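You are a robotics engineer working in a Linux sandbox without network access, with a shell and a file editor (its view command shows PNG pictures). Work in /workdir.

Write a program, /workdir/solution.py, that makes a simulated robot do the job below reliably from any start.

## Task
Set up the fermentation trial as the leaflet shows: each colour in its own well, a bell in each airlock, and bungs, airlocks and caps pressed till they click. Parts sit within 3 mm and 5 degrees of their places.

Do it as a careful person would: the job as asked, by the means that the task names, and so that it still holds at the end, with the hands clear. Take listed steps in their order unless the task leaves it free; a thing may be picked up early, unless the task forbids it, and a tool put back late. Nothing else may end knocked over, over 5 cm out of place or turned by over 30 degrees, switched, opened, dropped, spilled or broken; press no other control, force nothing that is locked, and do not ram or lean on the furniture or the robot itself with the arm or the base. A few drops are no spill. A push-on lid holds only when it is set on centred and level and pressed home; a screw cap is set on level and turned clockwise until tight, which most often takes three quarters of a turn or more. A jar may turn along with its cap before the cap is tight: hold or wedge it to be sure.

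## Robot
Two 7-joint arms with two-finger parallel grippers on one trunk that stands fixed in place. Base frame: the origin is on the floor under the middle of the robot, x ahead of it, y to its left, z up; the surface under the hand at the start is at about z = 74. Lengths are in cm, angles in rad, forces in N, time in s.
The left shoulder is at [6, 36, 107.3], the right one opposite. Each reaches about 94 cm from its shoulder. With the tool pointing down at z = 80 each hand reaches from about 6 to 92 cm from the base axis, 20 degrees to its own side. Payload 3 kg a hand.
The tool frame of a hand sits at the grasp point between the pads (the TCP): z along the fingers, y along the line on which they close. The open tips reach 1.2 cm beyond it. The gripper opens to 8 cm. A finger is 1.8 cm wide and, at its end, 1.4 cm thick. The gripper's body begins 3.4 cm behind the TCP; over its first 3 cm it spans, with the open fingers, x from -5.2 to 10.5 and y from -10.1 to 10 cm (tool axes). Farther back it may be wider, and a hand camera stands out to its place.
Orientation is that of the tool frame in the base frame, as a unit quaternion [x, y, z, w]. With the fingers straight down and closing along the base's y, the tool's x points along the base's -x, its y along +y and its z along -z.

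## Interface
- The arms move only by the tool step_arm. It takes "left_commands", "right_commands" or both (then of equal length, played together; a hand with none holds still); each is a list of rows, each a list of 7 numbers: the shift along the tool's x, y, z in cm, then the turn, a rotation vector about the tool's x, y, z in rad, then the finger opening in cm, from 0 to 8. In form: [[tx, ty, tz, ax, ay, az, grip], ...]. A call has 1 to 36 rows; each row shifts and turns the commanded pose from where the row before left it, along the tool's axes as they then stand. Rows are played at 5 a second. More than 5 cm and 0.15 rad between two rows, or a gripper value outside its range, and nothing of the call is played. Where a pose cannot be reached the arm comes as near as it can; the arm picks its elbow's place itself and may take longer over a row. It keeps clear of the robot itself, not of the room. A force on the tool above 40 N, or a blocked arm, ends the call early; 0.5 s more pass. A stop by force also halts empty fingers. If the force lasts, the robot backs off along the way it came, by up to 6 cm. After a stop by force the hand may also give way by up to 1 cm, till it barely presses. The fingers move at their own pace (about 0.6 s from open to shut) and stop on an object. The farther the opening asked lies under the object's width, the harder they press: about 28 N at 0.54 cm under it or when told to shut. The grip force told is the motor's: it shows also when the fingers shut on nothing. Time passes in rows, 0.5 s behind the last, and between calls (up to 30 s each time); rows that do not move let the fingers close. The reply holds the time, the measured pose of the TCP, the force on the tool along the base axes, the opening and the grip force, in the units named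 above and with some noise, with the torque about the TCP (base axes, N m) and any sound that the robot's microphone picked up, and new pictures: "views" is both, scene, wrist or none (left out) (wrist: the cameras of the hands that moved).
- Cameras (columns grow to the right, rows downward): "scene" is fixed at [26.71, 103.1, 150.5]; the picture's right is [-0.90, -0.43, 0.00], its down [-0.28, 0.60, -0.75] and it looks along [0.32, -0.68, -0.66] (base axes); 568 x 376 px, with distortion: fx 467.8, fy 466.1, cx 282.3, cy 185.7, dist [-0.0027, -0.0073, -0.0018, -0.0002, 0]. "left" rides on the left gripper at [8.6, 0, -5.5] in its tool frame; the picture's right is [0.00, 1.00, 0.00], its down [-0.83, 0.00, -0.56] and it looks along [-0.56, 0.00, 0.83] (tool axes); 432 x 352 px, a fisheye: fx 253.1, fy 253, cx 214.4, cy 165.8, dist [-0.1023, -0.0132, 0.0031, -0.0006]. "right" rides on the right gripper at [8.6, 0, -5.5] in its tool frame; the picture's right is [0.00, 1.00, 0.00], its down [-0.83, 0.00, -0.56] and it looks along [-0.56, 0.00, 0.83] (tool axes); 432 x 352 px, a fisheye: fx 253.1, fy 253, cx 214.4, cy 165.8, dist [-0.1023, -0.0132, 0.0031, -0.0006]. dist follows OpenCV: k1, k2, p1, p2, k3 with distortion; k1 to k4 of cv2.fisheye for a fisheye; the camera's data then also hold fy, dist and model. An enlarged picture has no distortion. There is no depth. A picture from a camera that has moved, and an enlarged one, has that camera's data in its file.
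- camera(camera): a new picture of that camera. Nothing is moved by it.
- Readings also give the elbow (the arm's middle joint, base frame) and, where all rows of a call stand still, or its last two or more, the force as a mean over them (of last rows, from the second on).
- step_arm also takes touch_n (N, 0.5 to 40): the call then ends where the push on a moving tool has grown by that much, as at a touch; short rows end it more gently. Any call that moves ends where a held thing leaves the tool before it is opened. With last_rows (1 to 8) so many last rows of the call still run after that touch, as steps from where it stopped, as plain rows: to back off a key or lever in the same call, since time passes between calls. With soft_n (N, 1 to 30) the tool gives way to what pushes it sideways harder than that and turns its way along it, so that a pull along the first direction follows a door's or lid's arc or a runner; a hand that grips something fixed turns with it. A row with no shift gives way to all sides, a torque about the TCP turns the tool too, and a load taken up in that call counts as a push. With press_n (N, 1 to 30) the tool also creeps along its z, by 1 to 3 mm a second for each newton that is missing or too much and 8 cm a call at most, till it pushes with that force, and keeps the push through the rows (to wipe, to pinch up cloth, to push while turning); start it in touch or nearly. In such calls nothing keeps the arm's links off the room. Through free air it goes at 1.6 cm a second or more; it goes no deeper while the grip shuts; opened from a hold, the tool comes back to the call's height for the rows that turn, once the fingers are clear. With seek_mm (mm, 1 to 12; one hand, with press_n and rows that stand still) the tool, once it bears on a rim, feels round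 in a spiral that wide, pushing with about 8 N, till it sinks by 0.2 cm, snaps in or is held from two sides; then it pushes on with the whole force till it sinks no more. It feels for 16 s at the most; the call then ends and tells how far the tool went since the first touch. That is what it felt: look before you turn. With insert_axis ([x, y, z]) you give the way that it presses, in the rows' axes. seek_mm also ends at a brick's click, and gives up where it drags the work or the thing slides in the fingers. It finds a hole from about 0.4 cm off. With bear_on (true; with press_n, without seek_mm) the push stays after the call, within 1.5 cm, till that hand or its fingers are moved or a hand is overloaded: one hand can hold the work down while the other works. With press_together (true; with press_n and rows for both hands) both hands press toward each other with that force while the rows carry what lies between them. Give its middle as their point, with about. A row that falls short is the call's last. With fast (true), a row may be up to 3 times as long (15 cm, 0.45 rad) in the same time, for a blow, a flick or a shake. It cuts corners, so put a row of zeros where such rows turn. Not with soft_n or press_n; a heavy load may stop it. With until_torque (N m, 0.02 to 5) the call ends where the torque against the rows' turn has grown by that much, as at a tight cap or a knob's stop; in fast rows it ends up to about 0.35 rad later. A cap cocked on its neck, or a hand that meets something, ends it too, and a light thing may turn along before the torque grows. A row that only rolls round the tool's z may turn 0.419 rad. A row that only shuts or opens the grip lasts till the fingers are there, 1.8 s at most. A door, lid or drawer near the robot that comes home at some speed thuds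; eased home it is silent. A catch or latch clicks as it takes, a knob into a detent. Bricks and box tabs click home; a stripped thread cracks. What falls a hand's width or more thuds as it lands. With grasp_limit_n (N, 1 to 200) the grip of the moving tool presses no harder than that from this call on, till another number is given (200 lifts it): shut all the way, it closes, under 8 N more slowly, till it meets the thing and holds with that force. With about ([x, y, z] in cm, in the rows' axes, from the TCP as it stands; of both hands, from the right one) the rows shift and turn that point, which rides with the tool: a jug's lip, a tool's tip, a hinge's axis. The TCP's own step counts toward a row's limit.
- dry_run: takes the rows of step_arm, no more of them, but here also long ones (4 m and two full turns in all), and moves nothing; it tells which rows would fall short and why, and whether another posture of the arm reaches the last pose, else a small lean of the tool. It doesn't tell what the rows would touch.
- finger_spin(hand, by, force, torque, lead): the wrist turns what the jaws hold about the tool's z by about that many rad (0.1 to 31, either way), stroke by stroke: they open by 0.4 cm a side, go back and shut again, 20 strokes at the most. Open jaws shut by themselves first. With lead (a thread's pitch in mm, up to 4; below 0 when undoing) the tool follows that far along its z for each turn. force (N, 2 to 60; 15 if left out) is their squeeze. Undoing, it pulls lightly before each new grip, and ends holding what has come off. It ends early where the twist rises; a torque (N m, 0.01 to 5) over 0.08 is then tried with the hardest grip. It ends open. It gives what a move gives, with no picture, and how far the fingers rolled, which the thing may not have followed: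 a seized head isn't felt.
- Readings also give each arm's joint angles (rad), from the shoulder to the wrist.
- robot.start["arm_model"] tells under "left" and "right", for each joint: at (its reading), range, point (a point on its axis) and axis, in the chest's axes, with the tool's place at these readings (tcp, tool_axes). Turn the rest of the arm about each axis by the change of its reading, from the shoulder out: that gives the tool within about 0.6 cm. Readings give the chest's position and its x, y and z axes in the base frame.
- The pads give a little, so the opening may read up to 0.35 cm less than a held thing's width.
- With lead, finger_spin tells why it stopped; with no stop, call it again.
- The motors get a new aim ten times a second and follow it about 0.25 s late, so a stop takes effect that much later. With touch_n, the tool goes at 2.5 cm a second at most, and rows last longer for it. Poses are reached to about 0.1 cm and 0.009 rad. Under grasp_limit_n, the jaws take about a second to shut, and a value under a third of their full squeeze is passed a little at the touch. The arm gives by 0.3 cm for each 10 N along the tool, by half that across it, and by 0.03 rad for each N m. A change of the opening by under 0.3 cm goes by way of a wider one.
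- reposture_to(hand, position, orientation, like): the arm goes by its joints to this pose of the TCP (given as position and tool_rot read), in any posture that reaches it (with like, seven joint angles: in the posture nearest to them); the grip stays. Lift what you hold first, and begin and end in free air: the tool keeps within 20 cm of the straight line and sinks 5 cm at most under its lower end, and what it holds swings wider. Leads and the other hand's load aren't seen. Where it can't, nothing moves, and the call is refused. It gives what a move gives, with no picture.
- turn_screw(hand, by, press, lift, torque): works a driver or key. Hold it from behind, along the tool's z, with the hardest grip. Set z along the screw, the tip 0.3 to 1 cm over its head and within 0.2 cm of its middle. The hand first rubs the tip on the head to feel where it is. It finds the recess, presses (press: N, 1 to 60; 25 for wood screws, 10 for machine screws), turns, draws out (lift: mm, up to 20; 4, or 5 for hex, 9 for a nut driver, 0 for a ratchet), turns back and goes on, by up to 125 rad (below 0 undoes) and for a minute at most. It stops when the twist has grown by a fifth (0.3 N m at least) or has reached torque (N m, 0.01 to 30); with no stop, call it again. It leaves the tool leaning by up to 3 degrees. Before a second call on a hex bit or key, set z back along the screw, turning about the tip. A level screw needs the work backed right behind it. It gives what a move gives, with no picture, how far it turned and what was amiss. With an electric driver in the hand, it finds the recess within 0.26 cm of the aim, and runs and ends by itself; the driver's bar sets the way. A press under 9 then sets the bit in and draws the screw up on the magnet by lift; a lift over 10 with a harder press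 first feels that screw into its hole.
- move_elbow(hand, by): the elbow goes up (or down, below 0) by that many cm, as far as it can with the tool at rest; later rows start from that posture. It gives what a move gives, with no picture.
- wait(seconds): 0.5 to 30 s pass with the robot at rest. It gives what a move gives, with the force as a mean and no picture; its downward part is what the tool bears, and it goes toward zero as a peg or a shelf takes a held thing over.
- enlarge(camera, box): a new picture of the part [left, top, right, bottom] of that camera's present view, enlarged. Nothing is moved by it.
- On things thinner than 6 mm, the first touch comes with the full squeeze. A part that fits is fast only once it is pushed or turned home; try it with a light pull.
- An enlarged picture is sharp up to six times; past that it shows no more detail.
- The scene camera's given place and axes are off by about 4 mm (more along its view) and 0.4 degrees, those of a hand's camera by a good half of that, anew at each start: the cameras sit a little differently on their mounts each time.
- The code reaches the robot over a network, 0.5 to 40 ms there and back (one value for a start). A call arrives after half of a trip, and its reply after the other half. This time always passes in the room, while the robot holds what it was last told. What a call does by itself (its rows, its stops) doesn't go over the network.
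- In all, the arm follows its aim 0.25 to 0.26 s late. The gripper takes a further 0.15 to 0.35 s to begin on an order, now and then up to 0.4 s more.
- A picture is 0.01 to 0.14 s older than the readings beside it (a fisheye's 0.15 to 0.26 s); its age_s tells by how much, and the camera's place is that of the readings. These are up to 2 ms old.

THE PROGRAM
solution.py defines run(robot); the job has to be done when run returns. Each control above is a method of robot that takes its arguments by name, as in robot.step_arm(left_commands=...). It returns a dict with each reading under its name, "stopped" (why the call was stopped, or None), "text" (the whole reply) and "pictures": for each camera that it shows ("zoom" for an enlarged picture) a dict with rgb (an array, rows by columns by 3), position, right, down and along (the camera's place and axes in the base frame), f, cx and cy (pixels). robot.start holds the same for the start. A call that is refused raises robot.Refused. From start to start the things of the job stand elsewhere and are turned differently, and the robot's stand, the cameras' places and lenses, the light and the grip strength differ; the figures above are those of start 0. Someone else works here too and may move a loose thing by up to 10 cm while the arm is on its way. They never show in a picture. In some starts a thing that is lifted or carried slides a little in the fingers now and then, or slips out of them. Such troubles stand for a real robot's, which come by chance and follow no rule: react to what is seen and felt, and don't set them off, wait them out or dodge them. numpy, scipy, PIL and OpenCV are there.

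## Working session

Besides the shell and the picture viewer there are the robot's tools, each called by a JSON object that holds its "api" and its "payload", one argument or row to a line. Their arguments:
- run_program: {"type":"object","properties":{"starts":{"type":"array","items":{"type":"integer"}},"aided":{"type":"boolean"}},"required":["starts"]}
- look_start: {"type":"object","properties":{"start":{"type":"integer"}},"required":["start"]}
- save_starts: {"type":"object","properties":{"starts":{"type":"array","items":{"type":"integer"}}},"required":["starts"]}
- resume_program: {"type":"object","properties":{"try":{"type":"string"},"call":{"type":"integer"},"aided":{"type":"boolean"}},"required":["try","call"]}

Start 0 reads:
time_s: 0.0
left_position: [54.59, 41.72, 100.6]
left_tool_rot: [0.0, 1.0, 0.0, 0.0]
left_contact_force: [0.7, 0.4, 0.1]
left_wrist_torque: [0.02, 0.0, 0.01]
left_opening: 8.02
left_grasp_force: 0.0
left_joint angles: [-0.106, -0.091, -0.01, 2.356, -0.002, 0.876, -0.117]
left_elbow: [11.38, 36.69, 139.5]
right_position: [54.36, -9.5, 98.79]
right_tool_rot: [0.0, 1.0, 0.0, 0.0]
right_contact_force: [0.2, -1.0, -0.3]
right_wrist_torque: [-0.01, -0.03, -0.02]
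right_opening: 7.99
right_grasp_force: 0.1
right_joint angles: [0.407, 0.108, 0.094, 2.159, -0.014, 0.874, 0.511]
right_elbow: [16.1, -30.63, 137.79]
chest position: [-0.01, 0.0, 107.29]
chest axes: [[1.0, 0.0, 0.0], [0.0, 1.0, 0.0], [0.0, 0.0, 1.0]]
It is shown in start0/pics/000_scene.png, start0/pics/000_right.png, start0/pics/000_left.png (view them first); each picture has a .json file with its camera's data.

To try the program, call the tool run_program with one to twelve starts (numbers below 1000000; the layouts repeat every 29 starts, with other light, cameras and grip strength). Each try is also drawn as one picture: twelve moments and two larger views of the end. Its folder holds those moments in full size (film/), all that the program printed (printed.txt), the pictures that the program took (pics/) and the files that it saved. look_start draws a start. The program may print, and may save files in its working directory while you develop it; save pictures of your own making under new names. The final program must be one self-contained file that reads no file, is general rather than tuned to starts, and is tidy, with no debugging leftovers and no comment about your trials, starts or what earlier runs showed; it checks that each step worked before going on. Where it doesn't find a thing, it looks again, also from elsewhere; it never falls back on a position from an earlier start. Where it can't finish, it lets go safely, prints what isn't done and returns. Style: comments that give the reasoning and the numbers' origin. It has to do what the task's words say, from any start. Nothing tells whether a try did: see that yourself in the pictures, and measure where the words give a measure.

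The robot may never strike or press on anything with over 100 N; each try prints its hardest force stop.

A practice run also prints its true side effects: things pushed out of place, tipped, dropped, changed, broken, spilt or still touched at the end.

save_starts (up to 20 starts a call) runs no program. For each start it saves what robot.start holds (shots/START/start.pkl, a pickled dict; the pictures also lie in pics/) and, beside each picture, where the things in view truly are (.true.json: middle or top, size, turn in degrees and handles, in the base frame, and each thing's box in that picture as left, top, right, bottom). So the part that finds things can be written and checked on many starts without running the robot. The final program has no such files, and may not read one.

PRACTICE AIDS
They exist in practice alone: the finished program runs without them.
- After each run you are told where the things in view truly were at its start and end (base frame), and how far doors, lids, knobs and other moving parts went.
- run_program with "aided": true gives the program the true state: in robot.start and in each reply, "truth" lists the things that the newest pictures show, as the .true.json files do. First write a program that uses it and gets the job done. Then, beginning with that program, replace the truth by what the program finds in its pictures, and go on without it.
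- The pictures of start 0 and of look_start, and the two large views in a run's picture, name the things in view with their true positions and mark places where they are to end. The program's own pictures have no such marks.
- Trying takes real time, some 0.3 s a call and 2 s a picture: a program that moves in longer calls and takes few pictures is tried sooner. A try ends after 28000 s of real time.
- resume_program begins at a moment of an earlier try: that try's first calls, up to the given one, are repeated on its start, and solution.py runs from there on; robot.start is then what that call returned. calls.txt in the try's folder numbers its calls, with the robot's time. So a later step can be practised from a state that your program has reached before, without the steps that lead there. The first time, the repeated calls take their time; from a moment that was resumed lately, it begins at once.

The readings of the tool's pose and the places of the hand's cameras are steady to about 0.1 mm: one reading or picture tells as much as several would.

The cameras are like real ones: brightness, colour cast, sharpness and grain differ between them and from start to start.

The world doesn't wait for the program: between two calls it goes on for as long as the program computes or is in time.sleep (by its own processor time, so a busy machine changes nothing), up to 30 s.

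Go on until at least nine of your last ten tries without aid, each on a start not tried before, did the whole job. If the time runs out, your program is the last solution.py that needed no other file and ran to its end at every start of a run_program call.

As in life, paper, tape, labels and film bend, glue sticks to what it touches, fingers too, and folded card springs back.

```bash
cd /workdir; ls -laR . | head -50; cat start0/pics/*.json; nproc; free -g; python3 -V; pip list 2>/dev/null
```

```text
.:
total 16
drwxr-xr-x  4 agent agent 4096 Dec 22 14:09 .
drwxr-xr-x 22 root  root  4096 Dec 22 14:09 ..
drwxr-xr-x  2 agent agent 4096 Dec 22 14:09 pics
drwxr-xr-x  3 agent agent 4096 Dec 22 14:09 start0

./pics:
total 8
drwxr-xr-x 2 agent agent 4096 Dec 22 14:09 .
drwxr-xr-x 4 agent agent 4096 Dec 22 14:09 ..

./start0:
total 12
drwxr-xr-x 3 agent agent 4096 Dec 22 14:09 .
drwxr-xr-x 4 agent agent 4096 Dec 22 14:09 ..
drwxr-xr-x 2 agent agent 4096 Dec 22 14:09 pics

./start0/pics:
total 692
drwxr-xr-x 2 agent agent   4096 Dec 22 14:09 .
drwxr-xr-x 3 agent agent   4096 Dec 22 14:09 ..
-rw-r--r-- 1 agent agent    269 Jan  1  1970 000_left.json
-rw-r--r-- 1 agent agent 196612 Jan  1  1970 000_left.png
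-rw-r--r-- 1 agent agent    268 Jan  1  1970 000_right.json
-rw-r--r-- 1 agent agent 198213 Jan  1  1970 000_right.png
-rw-r--r-- 1 agent agent    276 Jan  1  1970 000_scene.json
-rw-r--r-- 1 agent agent 284727 Jan  1  1970 000_scene.png
{"position": [46.13, 41.75, 106.06], "right": [-0.0002, 1.0, 0.0002], "down": [0.8272, -0.0, 0.5619], "along": [0.5619, 0.0003, -0.8272], "f": 253.1, "cx": 214.4, "cy": 165.8, "fy": 253.0, "dist": [-0.1023, -0.0132, 0.0031, -0.0006], "model": "fisheye", "age_s": 0.213}{"position": [45.77, -9.51, 104.24], "right": [0.0, 1.0, 0.0005], "down": [0.8273, -0.0003, 0.5619], "along": [0.5619, 0.0004, -0.8273], "f": 253.1, "cx": 214.4, "cy": 165.8, "fy": 253.0, "dist": [-0.1023, -0.0132, 0.0031, -0.0006], "model": "fisheye", "age_s": 0.213}{"position": [26.71, 103.1, 150.5], "right": [-0.9046, -0.4264, 0.0], "down": [-0.2835, 0.6014, -0.747], "along": [0.3185, -0.6757, -0.6648], "f": 467.8, "cx": 282.3, "cy": 185.7, "fy": 466.1, "dist": [-0.0027, -0.0073, -0.0018, -0.0002, 0], "model": "radial", "age_s": 0.072}2
               total        used        free      shared  buff/cache   available
Mem:               3           0           3           0           0           3
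Swap:              0           0           0
Python 3.13.15
```

View /workdir/start0/pics/000_scene.png

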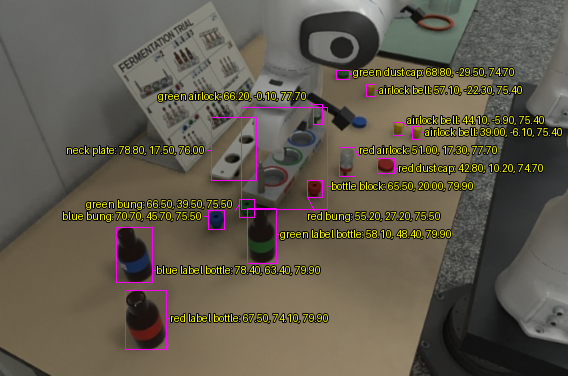

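View /workdir/start0/pics/000_right.png

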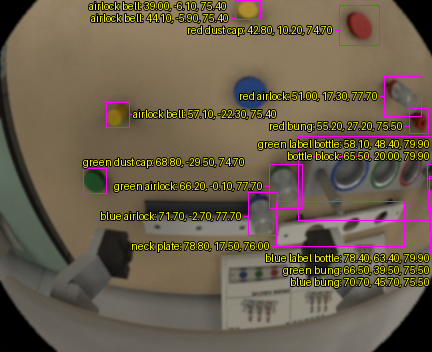

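View /workdir/start0/pics/000_left.png

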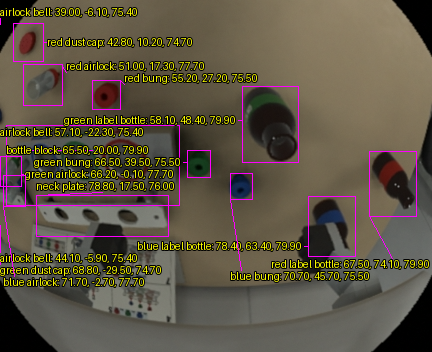

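{"api": "save_starts", "payload": {
  "starts": [0,1,2,3,4,5,6,7,8,9,10,11,12,13,14,15,16,17,18,19]
}}

```text
shots/0: start.pkl, pics/000_scene.true.json, pics/000_right.true.json, pics/000_left.true.json
shots/1: start.pkl, pics/000_scene.true.json, pics/000_right.true.json, pics/000_left.true.json
shots/2: start.pkl, pics/000_scene.true.json, pics/000_right.true.json, pics/000_left.true.json
shots/3: start.pkl, pics/000_scene.true.json, pics/000_right.true.json, pics/000_left.true.json
shots/4: start.pkl, pics/000_scene.true.json, pics/000_right.true.json, pics/000_left.true.json
shots/5: start.pkl, pics/000_scene.true.json, pics/000_right.true.json, pics/000_left.true.json
shots/6: start.pkl, pics/000_scene.true.json, pics/000_right.true.json, pics/000_left.true.json
shots/7: start.pkl, pics/000_scene.true.json, pics/000_right.true.json, pics/000_left.true.json
shots/8: start.pkl, pics/000_scene.true.json, pics/000_right.true.json, pics/000_left.true.json
shots/9: start.pkl, pics/000_scene.true.json, pics/000_right.true.json, pics/000_left.true.json
shots/10: start.pkl, pics/000_scene.true.json, pics/000_right.true.json, pics/000_left.true.json
shots/11: start.pkl, pics/000_scene.true.json, pics/000_right.true.json, pics/000_left.true.json
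shots/12: start.pkl, pics/000_scene.true.json, pics/000_right.true.json, pics/000_left.true.json
shots/13: start.pkl, pics/000_scene.true.json, pics/000_right.true.json, pics/000_left.true.json
shots/14: start.pkl, pics/000_scene.true.json, pics/000_right.true.json, pics/000_left.true.json
shots/15: start.pkl, pics/000_scene.true.json, pics/000_right.true.json, pics/000_left.true.json
shots/16: start.pkl, pics/000_scene.true.json, pics/000_right.true.json, pics/000_left.true.json
shots/17: start.pkl, pics/000_scene.true.json, pics/000_right.true.json, pics/000_left.true.json
shots/18: start.pkl, pics/000_scene.true.json, pics/000_right.true.json, pics/000_left.true.json
shots/19: start.pkl, pics/000_scene.true.json, pics/000_right.true.json, pics/000_left.true.json
```

```bash
cd /workdir; cat > solution.py <<'E'
import numpy as np
from PIL import Image
def run(robot):
    print(robot.start.keys())
    print(robot.start.get('text'))
    print(robot.start.get('truth'))
    print(robot.start['arm_model'])
    for i,b in enumerate([[105,0,265,175],[130,10,230,90],[140,60,250,150],[200,90,340,220],[330,60,430,190],[100,190,300,360]]):
        r=robot.enlarge(camera='scene',box=b)
        print(r['text'], r['pictures']['zoom']['rgb'].shape)
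E
python3 -c "
import numpy,scipy,cv2,PIL;print(numpy.__version__,scipy.__version__,cv2.__version__,PIL.__version__)
import pkgutil;print([m.name for m in pkgutil.iter_modules() if 'site-packages' in str(m.module_finder)])"; which gcc g++ cc
```

```text
2.3.5 1.16.1 4.12.0 12.3.0
['OpenGL', 'PIL', 'absl', 'etils', 'fsspec', 'glfw', 'importlib_resources', 'mujoco', 'numpy', 'scipy', 'typing_extensions', 'zipp']which: no gcc in (/usr/local/sbin:/usr/local/bin:/usr/sbin:/usr/bin:/sbin:/bin)
which: no g++ in (/usr/local/sbin:/usr/local/bin:/usr/sbin:/usr/bin:/sbin:/bin)
which: no cc in (/usr/local/sbin:/usr/local/bin:/usr/sbin:/usr/bin:/sbin:/bin)
```

{"api": "run_program", "payload": {
  "starts": [0],
  "aided": true
}}

```text
start 0: the program ran to its end; ended at 0 s after 6 calls; force stops 0; side effects: none; picture: runs/002_start0/film.png
truly, at the start (base frame, cm): bottle block middle [65.5, 20.0, 79.9], turned -90.0 degrees; neck plate middle [78.8, 17.5, 76.0], turned -85.0 degrees; red label bottle middle [67.5, 74.1, 79.9], turned 67.0 degrees; airlock bell middle [57.1, -22.3, 75.4], turned 53.0 degrees; green label bottle middle [58.1, 48.4, 79.9], turned 6.0 degrees; airlock bell middle [39.0, -6.1, 75.4], turned -107.0 degrees; blue label bottle middle [78.4, 63.4, 79.9], turned 150.0 degrees; airlock bell middle [44.1, -5.9, 75.4], turned 52.0 degrees; red bung middle [55.2, 27.2, 75.5], turned -74.0 degrees; red airlock middle [51.0, 17.3, 77.7], turned -98.0 degrees; red dust cap middle [42.8, 10.2, 74.7], turned -25.0 degrees; green bung middle [66.5, 39.5, 75.5], turned 10.0 degrees; green airlock middle [66.2, -0.1, 77.7], turned 27.0 degrees; green dust cap middle [68.8, -29.5, 74.7], turned -119.0 degrees; blue bung middle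 [70.7, 45.7, 75.5], turned 27.0 degrees; blue airlock middle [71.7, -2.7, 77.7], turned 0.0 degrees
truly, at the end (base frame, cm): bottle block middle [65.5, 20.0, 79.9], turned -90.0 degrees; neck plate middle [78.8, 17.5, 76.0], turned -85.0 degrees; red label bottle middle [67.5, 74.1, 79.9], turned 67.0 degrees; airlock bell middle [57.1, -22.3, 75.4], turned 53.0 degrees; green label bottle middle [58.1, 48.4, 79.9], turned 6.0 degrees; airlock bell middle [39.0, -6.1, 75.4], turned -107.0 degrees; blue label bottle middle [78.4, 63.4, 79.9], turned 150.0 degrees; airlock bell middle [44.1, -5.9, 75.4], turned 52.0 degrees; red bung middle [55.2, 27.2, 75.5], turned -74.0 degrees; red airlock middle [51.0, 17.3, 77.7], turned -98.0 degrees; red dust cap middle [42.8, 10.2, 74.7], turned -25.0 degrees; green bung middle [66.5, 39.5, 75.5], turned 10.0 degrees; green airlock middle [66.2, -0.1, 77.7], turned 27.0 degrees; green dust cap middle [68.8, -29.5, 74.7], turned -119.0 degrees; blue bung middle [70.7, 45.7, 75.5], turned 27.0 degrees; blue airlock middle [71.7, -2.7, 77.7], turned 0.0 degrees
tre': [66.5, 39.5, 75.5], 'size': [3.3, 3.1, 3.1], 'yaw': 10.0, 'tilt': 0, 'foot_top_z': [74.0, 77.1]}, {'name': 'green airlock', 'centre': [66.2, -0.1, 77.7], 'size': [3.3, 3.3, 7.4], 'yaw': 27.0, 'tilt': 0, 'foot_top_z': [74.0, 81.4]}, {'name': 'green dust cap', 'centre': [68.8, -29.5, 74.7], 'size': [4.1, 4.1, 1.4], 'yaw': -119.0, 'tilt': 0, 'foot_top_z': [74.0, 75.4]}, {'name': 'blue bung', 'centre': [70.7, 45.7, 75.5], 'size': [3.3, 3.1, 3.1], 'yaw': 27.0, 'tilt': 0, 'foot_top_z': [74.0, 77.1]}, {'name': 'blue airlock', 'centre': [71.7, -2.7, 77.7], 'size': [3.3, 3.3, 7.4], 'yaw': 0.0, 'tilt': 0, 'foot_top_z': [74.0, 81.4]}]
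{'left': {'at': [-0.10664, -0.09093, -0.01047, 2.35602, -0.00122, 0.87668, -0.11624], 'range': [[-2.86234, 2.86234], [-1.72788, 1.72788], [-2.86234, 2.86234], [0.10472, 3.03687], [-2.86234, 2.86234], [-0.57596, 3.12414], [-3.64774, 2.07694]], 'point': [[6.0, 36.0, 0.0], [6.0, 36.0, 0.0], [3.15, 35.69, 31.47], [11.31, 36.65, 32.22], [45.86, 40.7, 13.99], [45.86, 40.7, 13.99], [54.6, 41.72, 3.29]], 'axis': [[0.0, 0.0, -1.0], [-0.1064, 0.9943, 0.0], [0.0903, 0.0097, -0.9959], [-0.1168, 0.9932, -0.001], [-0.7633, -0.0892, 0.6398], [-0.116, 0.9933, 0.0], [0.0, 0.0, 1.0]], 'slides': [False, False, False, False, False, False, False], 'tcp': [54.6, 41.72, -6.71], 'tool_axes': [[-1.0, -0.0001, 0.0], [-0.0001, 1.0, 0.0], [0.0, 0.0, -1.0]]}, 'right': {'at': [0.40753, 0.10838, 0.09512, 2.1595, -0.01344, 0.87406, 0.51068], 'range': [[-2.86234, 2.86234], [-1.72788, 1.72788], [-2.86234, 2.86234], [0.10472, 3.03687], [-2.86234, 2.86234], [-0.57596, 3.12414], [-3.64774, 2.07694]], 'point': [[6.0, -36.0, 0.0], [6.0, -36.0, 0.0], [9.14, -34.64, 31.41], [16.33, -30.69, 30.53], [46.69, -13.81, 12.21], [46.69, -13.81, 12.21], [54.37, -9.51, 1.51]], 'axis': [[0.0, 0.0, 1.0], [-0.3963, 0.9181, 0.0], [0.0994, 0.0429, 0.9941], [-0.4812, 0.8766, 0.0103], [0.6692, 0.3748, -0.6417], [-0.4887, 0.8725, 0.0], [0.0001, 0.0001, -1.0]], 'slides': [False, False, False, False, False, False, False], 'tcp': [54.37, -9.5, -8.49], 'tool_axes': [[-1.0, 0.0001, -0.0001], [0.0001, 1.0, 0.0001], [0.0001, 0.0001, -1.0]]}}
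2.15 times; it has an f, cx and cy of its own (377, 568, 3)
4.70 times; it has an f, cx and cy of its own (377, 568, 3)
4.17 times; it has an f, cx and cy of its own (377, 568, 3)
2.89 times; it has an f, cx and cy of its own (377, 568, 3)
2.89 times; it has an f, cx and cy of its own (377, 568, 3)
2.20 times; it has an f, cx and cy of its own (377, 568, 3)
```

```bash
cd /workdir; ls -R runs; cat runs/002_start0/printed.txt | head -c 6000; cat shots/0/pics/000_scene.true.json
```

```text
runs:
002_start0

runs/002_start0:
calls.txt
film
film.png
pics
printed.txt
solution.py

runs/002_start0/film:
00_0s.png
01_0s.png
02_0s.png
03_0s.png
04_0s.png
05_0s.png
06_0s.png
07_0s.png
08_0s.png
09_0s.png
10_0s.png
11_0s.png

runs/002_start0/pics:
000_left.json
000_left.png
000_right.json
000_right.png
000_scene.json
000_scene.png
001_zoom.json
001_zoom.png
002_zoom.json
002_zoom.png
003_zoom.json
003_zoom.png
004_zoom.json
004_zoom.png
005_zoom.json
005_zoom.png
006_zoom.json
006_zoom.png
dict_keys(['stopped', 'text', 'time_s', 'left_position', 'left_tool_rot', 'left_contact_force', 'left_wrist_torque', 'left_opening', 'left_grasp_force', 'left_joint angles', 'left_elbow', 'right_position', 'right_tool_rot', 'right_contact_force', 'right_wrist_torque', 'right_opening', 'right_grasp_force', 'right_joint angles', 'right_elbow', 'chest position', 'chest axes', 'truth', 'pictures', 'arm_model'])
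time_s: 0.0
left_position: [54.59, 41.72, 100.6]
left_tool_rot: [0.0, 1.0, 0.0, 0.0]
left_contact_force: [0.7, 0.4, 0.1]
left_wrist_torque: [0.02, 0.0, 0.01]
left_opening: 8.02
left_grasp_force: 0.0
left_joint angles: [-0.106, -0.091, -0.01, 2.356, -0.002, 0.876, -0.117]
left_elbow: [11.38, 36.69, 139.5]
right_position: [54.36, -9.5, 98.79]
right_tool_rot: [0.0, 1.0, 0.0, 0.0]
right_contact_force: [0.2, -1.0, -0.3]
right_wrist_torque: [-0.01, -0.03, -0.02]
right_opening: 7.99
right_grasp_force: 0.1
right_joint angles: [0.407, 0.108, 0.094, 2.159, -0.014, 0.874, 0.511]
right_elbow: [16.1, -30.63, 137.79]
chest position: [-0.01, 0.0, 107.29]
chest axes: [[1.0, 0.0, 0.0], [0.0, 1.0, 0.0], [0.0, 0.0, 1.0]]
[{'name': 'bottle block', 'centre': [65.5, 20.0, 79.9], 'size': [32.0, 8.8, 11.8], 'yaw': -90.0, 'tilt': 0, 'foot_top_z': [74.0, 85.8]}, {'name': 'neck plate', 'centre': [78.8, 17.5, 76.0], 'size': [31.4, 5.5, 0.8], 'yaw': -85.0, 'tilt': 0, 'foot_top_z': [75.6, 76.4]}, {'name': 'red label bottle', 'centre': [67.5, 74.1, 79.9], 'size': [5.6, 5.6, 11.8], 'yaw': 67.0, 'tilt': 0, 'foot_top_z': [74.0, 85.8]}, {'name': 'airlock bell', 'centre': [57.1, -22.3, 75.4], 'size': [2.2, 2.2, 2.9], 'yaw': 53.0, 'tilt': 0, 'foot_top_z': [74.0, 76.9]}, {'name': 'green label bottle', 'centre': [58.1, 48.4, 79.9], 'size': [5.6, 5.6, 11.8], 'yaw': 6.0, 'tilt': 0, 'foot_top_z': [74.0, 85.8]}, {'name': 'airlock bell', 'centre': [39.0, -6.1, 75.4], 'size': [2.2, 2.2, 2.9], 'yaw': -107.0, 'tilt': 0, 'foot_top_z': [74.0, 76.9]}, {'name': 'blue label bottle', 'centre': [78.4, 63.4, 79.9], 'size': [5.6, 5.6, 11.8], 'yaw': 150.0, 'tilt': 0, 'foot_top_z': [74.0, 85.8]}, {'name': 'airlock bell', 'centre': [44.1, -5.9, 75.4], 'size': [2.2, 2.2, 2.9], 'yaw': 52.0, 'tilt': 0, 'foot_top_z': [74.0, 76.9]},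 {'name': 'red bung', 'centre': [55.2, 27.2, 75.5], 'size': [3.3, 3.1, 3.1], 'yaw': -74.0, 'tilt': 0, 'foot_top_z': [74.0, 77.1]}, {'name': 'red airlock', 'centre': [51.0, 17.3, 77.7], 'size': [3.3, 3.3, 7.4], 'yaw': -98.0, 'tilt': 0, 'foot_top_z': [74.0, 81.4]}, {'name': 'red dust cap', 'centre': [42.8, 10.2, 74.7], 'size': [4.1, 4.1, 1.4], 'yaw': -25.0, 'tilt': 0, 'foot_top_z': [74.0, 75.4]}, {'name': 'green bung', 'centre': [66.5, 39.5, 75.5], 'size': [3.3, 3.1, 3.1], 'yaw': 10.0, 'tilt': 0, 'foot_top_z': [74.0, 77.1]}, {'name': 'green airlock', 'centre': [66.2, -0.1, 77.7], 'size': [3.3, 3.3, 7.4], 'yaw': 27.0, 'tilt': 0, 'foot_top_z': [74.0, 81.4]}, {'name': 'green dust cap', 'centre': [68.8, -29.5, 74.7], 'size': [4.1, 4.1, 1.4], 'yaw': -119.0, 'tilt': 0, 'foot_top_z': [74.0, 75.4]}, {'name': 'blue bung', 'centre': [70.7, 45.7, 75.5], 'size': [3.3, 3.1, 3.1], 'yaw': 27.0, 'tilt': 0, 'foot_top_z': [74.0, 77.1]}, {'name': 'blue airlock', 'centre': [71.7, -2.7, 77.7], 'size': [3.3, 3.3, 7.4], 'yaw': 0.0, 'tilt': 0, 'foot_top_z': [74.0, 81.4]}]
{'left': {'at': [-0.10664, -0.09093, -0.01047, 2.35602, -0.00122, 0.87668, -0.11624], 'range': [[-2.86234, 2.86234], [-1.72788, 1.72788], [-2.86234, 2.86234], [0.10472, 3.03687], [-2.86234, 2.86234], [-0.57596, 3.12414], [-3.64774, 2.07694]], 'point': [[6.0, 36.0, 0.0], [6.0, 36.0, 0.0], [3.15, 35.69, 31.47], [11.31, 36.65, 32.22], [45.86, 40.7, 13.99], [45.86, 40.7, 13.99], [54.6, 41.72, 3.29]], 'axis': [[0.0, 0.0, -1.0], [-0.1064, 0.9943, 0.0], [0.0903, 0.0097, -0.9959], [-0.1168, 0.9932, -0.001], [-0.7633, -0.0892, 0.6398], [-0.116, 0.9933, 0.0], [0.0, 0.0, 1.0]], 'slides': [False, False, False, False, False, False, False], 'tcp': [54.6, 41.72, -6.71], 'tool_axes': [[-1.0, -0.0001, 0.0], [-0.0001, 1.0, 0.0], [0.0, 0.0, -1.0]]},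 'right': {'at': [0.40753, 0.10838, 0.09512, 2.1595, -0.01344, 0.87406, 0.51068], 'range': [[-2.86234, 2.86234], [-1.72788, 1.72788], [-2.86234, 2.86234], [0.10472, 3.03687], [-2.86234, 2.86234], [-0.57596, 3.12414], [-3.64774, 2.07694]], 'point': [[6.0, -36.0, 0.0], [6.0, -36.0, 0.0], [9.14, -34.64, 31.41], [16.33, -30.69, 30.53], [46.69, -13.81, 12.21], [46.69, -13.81, 12.21], [54.37, -9.51, 1.51]], 'axis': [[0.0, 0.0, 1.0], [-0.3963, 0.9181, 0.0], [0.0994, 0.0429, 0.9941], [-0.4812, 0.8766, 0.0103], [0.6692, 0.3748, -0.6417], [-0.4887, 0.8725, 0.0], [0.0001, 0.0001, -1.0]], 'slides': [False, False, False, False, False, False, False], 'tcp': [54.37, -9.5, -8.49], 'tool_axes': [[-1.0, 0.0001, -0.0001], [0.0001, 1.0, 0.0001], [0.0001, 0.0001, -1.0]]}}
2.15 times; it has an f, cx and cy of its own (377, 568, 3)
4.70 times; it has an f, cx and cy of its own (377, 568, 3)
4.17 times; it has an f, cx and cy of its own (377, 568, 3)
2.89 times; it has an f, cx and cy of its own (377, 568, 3)
2.89 times; it has an f, cx and cy of its own (377, 568, 3)
2.20 times; it has an f, cx and cy of its own (377, 568, 3)
{"time_s": 0.0, "things": [{"name": "bottle block", "centre": [65.5, 20.0, 79.9], "size": [32.0, 8.8, 11.8], "yaw": -90.0, "tilt": 0, "foot_top_z": [74.0, 85.8], "box": [241, 107, 327, 209]}, {"name": "neck plate", "centre": [78.8, 17.5, 76.0], "size": [31.4, 5.5, 0.8], "yaw": -85.0, "tilt": 0, "foot_top_z": [75.6, 76.4], "box": [211, 117, 256, 180]}, {"name": "red label bottle", "centre": [67.5, 74.1, 79.9], "size": [5.6, 5.6, 11.8], "yaw": 67.0, "tilt": 0, "foot_top_z": [74.0, 85.8], "box": [125, 290, 166, 349]}, {"name": "airlock bell", "centre": [57.1, -22.3, 75.4], "size": [2.2, 2.2, 2.9], "yaw": 53.0, "tilt": 0, "foot_top_z": [74.0, 76.9], "box": [366, 84, 375, 96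]}, {"name": "green label bottle", "centre": [58.1, 48.4, 79.9], "size": [5.6, 5.6, 11.8], "yaw": 6.0, "tilt": 0, "foot_top_z": [74.0, 85.8], "box": [247, 208, 276, 263]}, {"name": "airlock bell", "centre": [39.0, -6.1, 75.4], "size": [2.2, 2.2, 2.9], "yaw": -107.0, "tilt": 0, "foot_top_z": [74.0, 76.9], "box": [412, 126, 421, 139]}, {"name": "blue label bottle", "centre": [78.4, 63.4, 79.9], "size": [5.6, 5.6, 11.8], "yaw": 150.0, "tilt": 0, "foot_top_z": [74.0, 85.8], "box": [116, 227, 152, 282]}, {"name": "airlock bell", "centre": [44.1, -5.9, 75.4], "size": [2.2, 2.2, 2.9], "yaw": 52.0, "tilt": 0, "foot_top_z": [74.0, 76.9], "box": [393, 122, 403, 135]}, {"name": "red bung", "centre": [55.2, 27.2, 75.5], "size": [3.3, 3.1, 3.1], "yaw": -74.0, "tilt": 0, "foot_top_z": [74.0, 77.1], "box": [307, 180, 322, 197]}, {"name": "red airlock", "centre": [51.0, 17.3, 77.7], "size": [3.3, 3.3, 7.4], "yaw": -98.0, "tilt": 0, "foot_top_z": [74.0, 81.4], "box": [339, 147, 355, 176]}, {"name": "red dust cap", "centre": [42.8, 10.2, 74.7], "size": [4.1, 4.1, 1.4], "yaw": -25.0, "tilt": 0, "foot_top_z": [74.0, 75.4], "box": [377, 158, 394, 173]}, {"name": "green bung", "centre": [66.5, 39.5, 75.5], "size": [3.3, 3.1, 3.1], "yaw": 10.0, "tilt": 0, "foot_top_z": [74.0, 77.1], "box": [239, 199, 254, 217]}, {"name": "green airlock", "centre": [66.2, -0.1, 77.7], "size": [3.3, 3.3, 7.4], "yaw": 27.0, "tilt": 0, "foot_top_z": [74.0, 81.4], "box": [313, 104, 322, 124]}, {"name": "green dust cap", "centre": [68.8, -29.5, 74.7], "size": [4.1, 4.1, 1.4], "yaw": -119.0, "tilt": 0, "foot_top_z": [74.0, 75.4], "box": [336, 70, 349, 79]}, {"name": "blue bung", "centre": [70.7, 45.7, 75.5], "size": [3.3, 3.1, 3.1], "yaw": 27.0, "tilt": 0, "foot_top_z": [74.0, 77.1], "box": [208, 210, 224, 229]}, {"name":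 "blue airlock", "centre": [71.7, -2.7, 77.7], "size": [3.3, 3.3, 7.4], "yaw": 0.0, "tilt": 0, "foot_top_z": [74.0, 81.4]}]}
```

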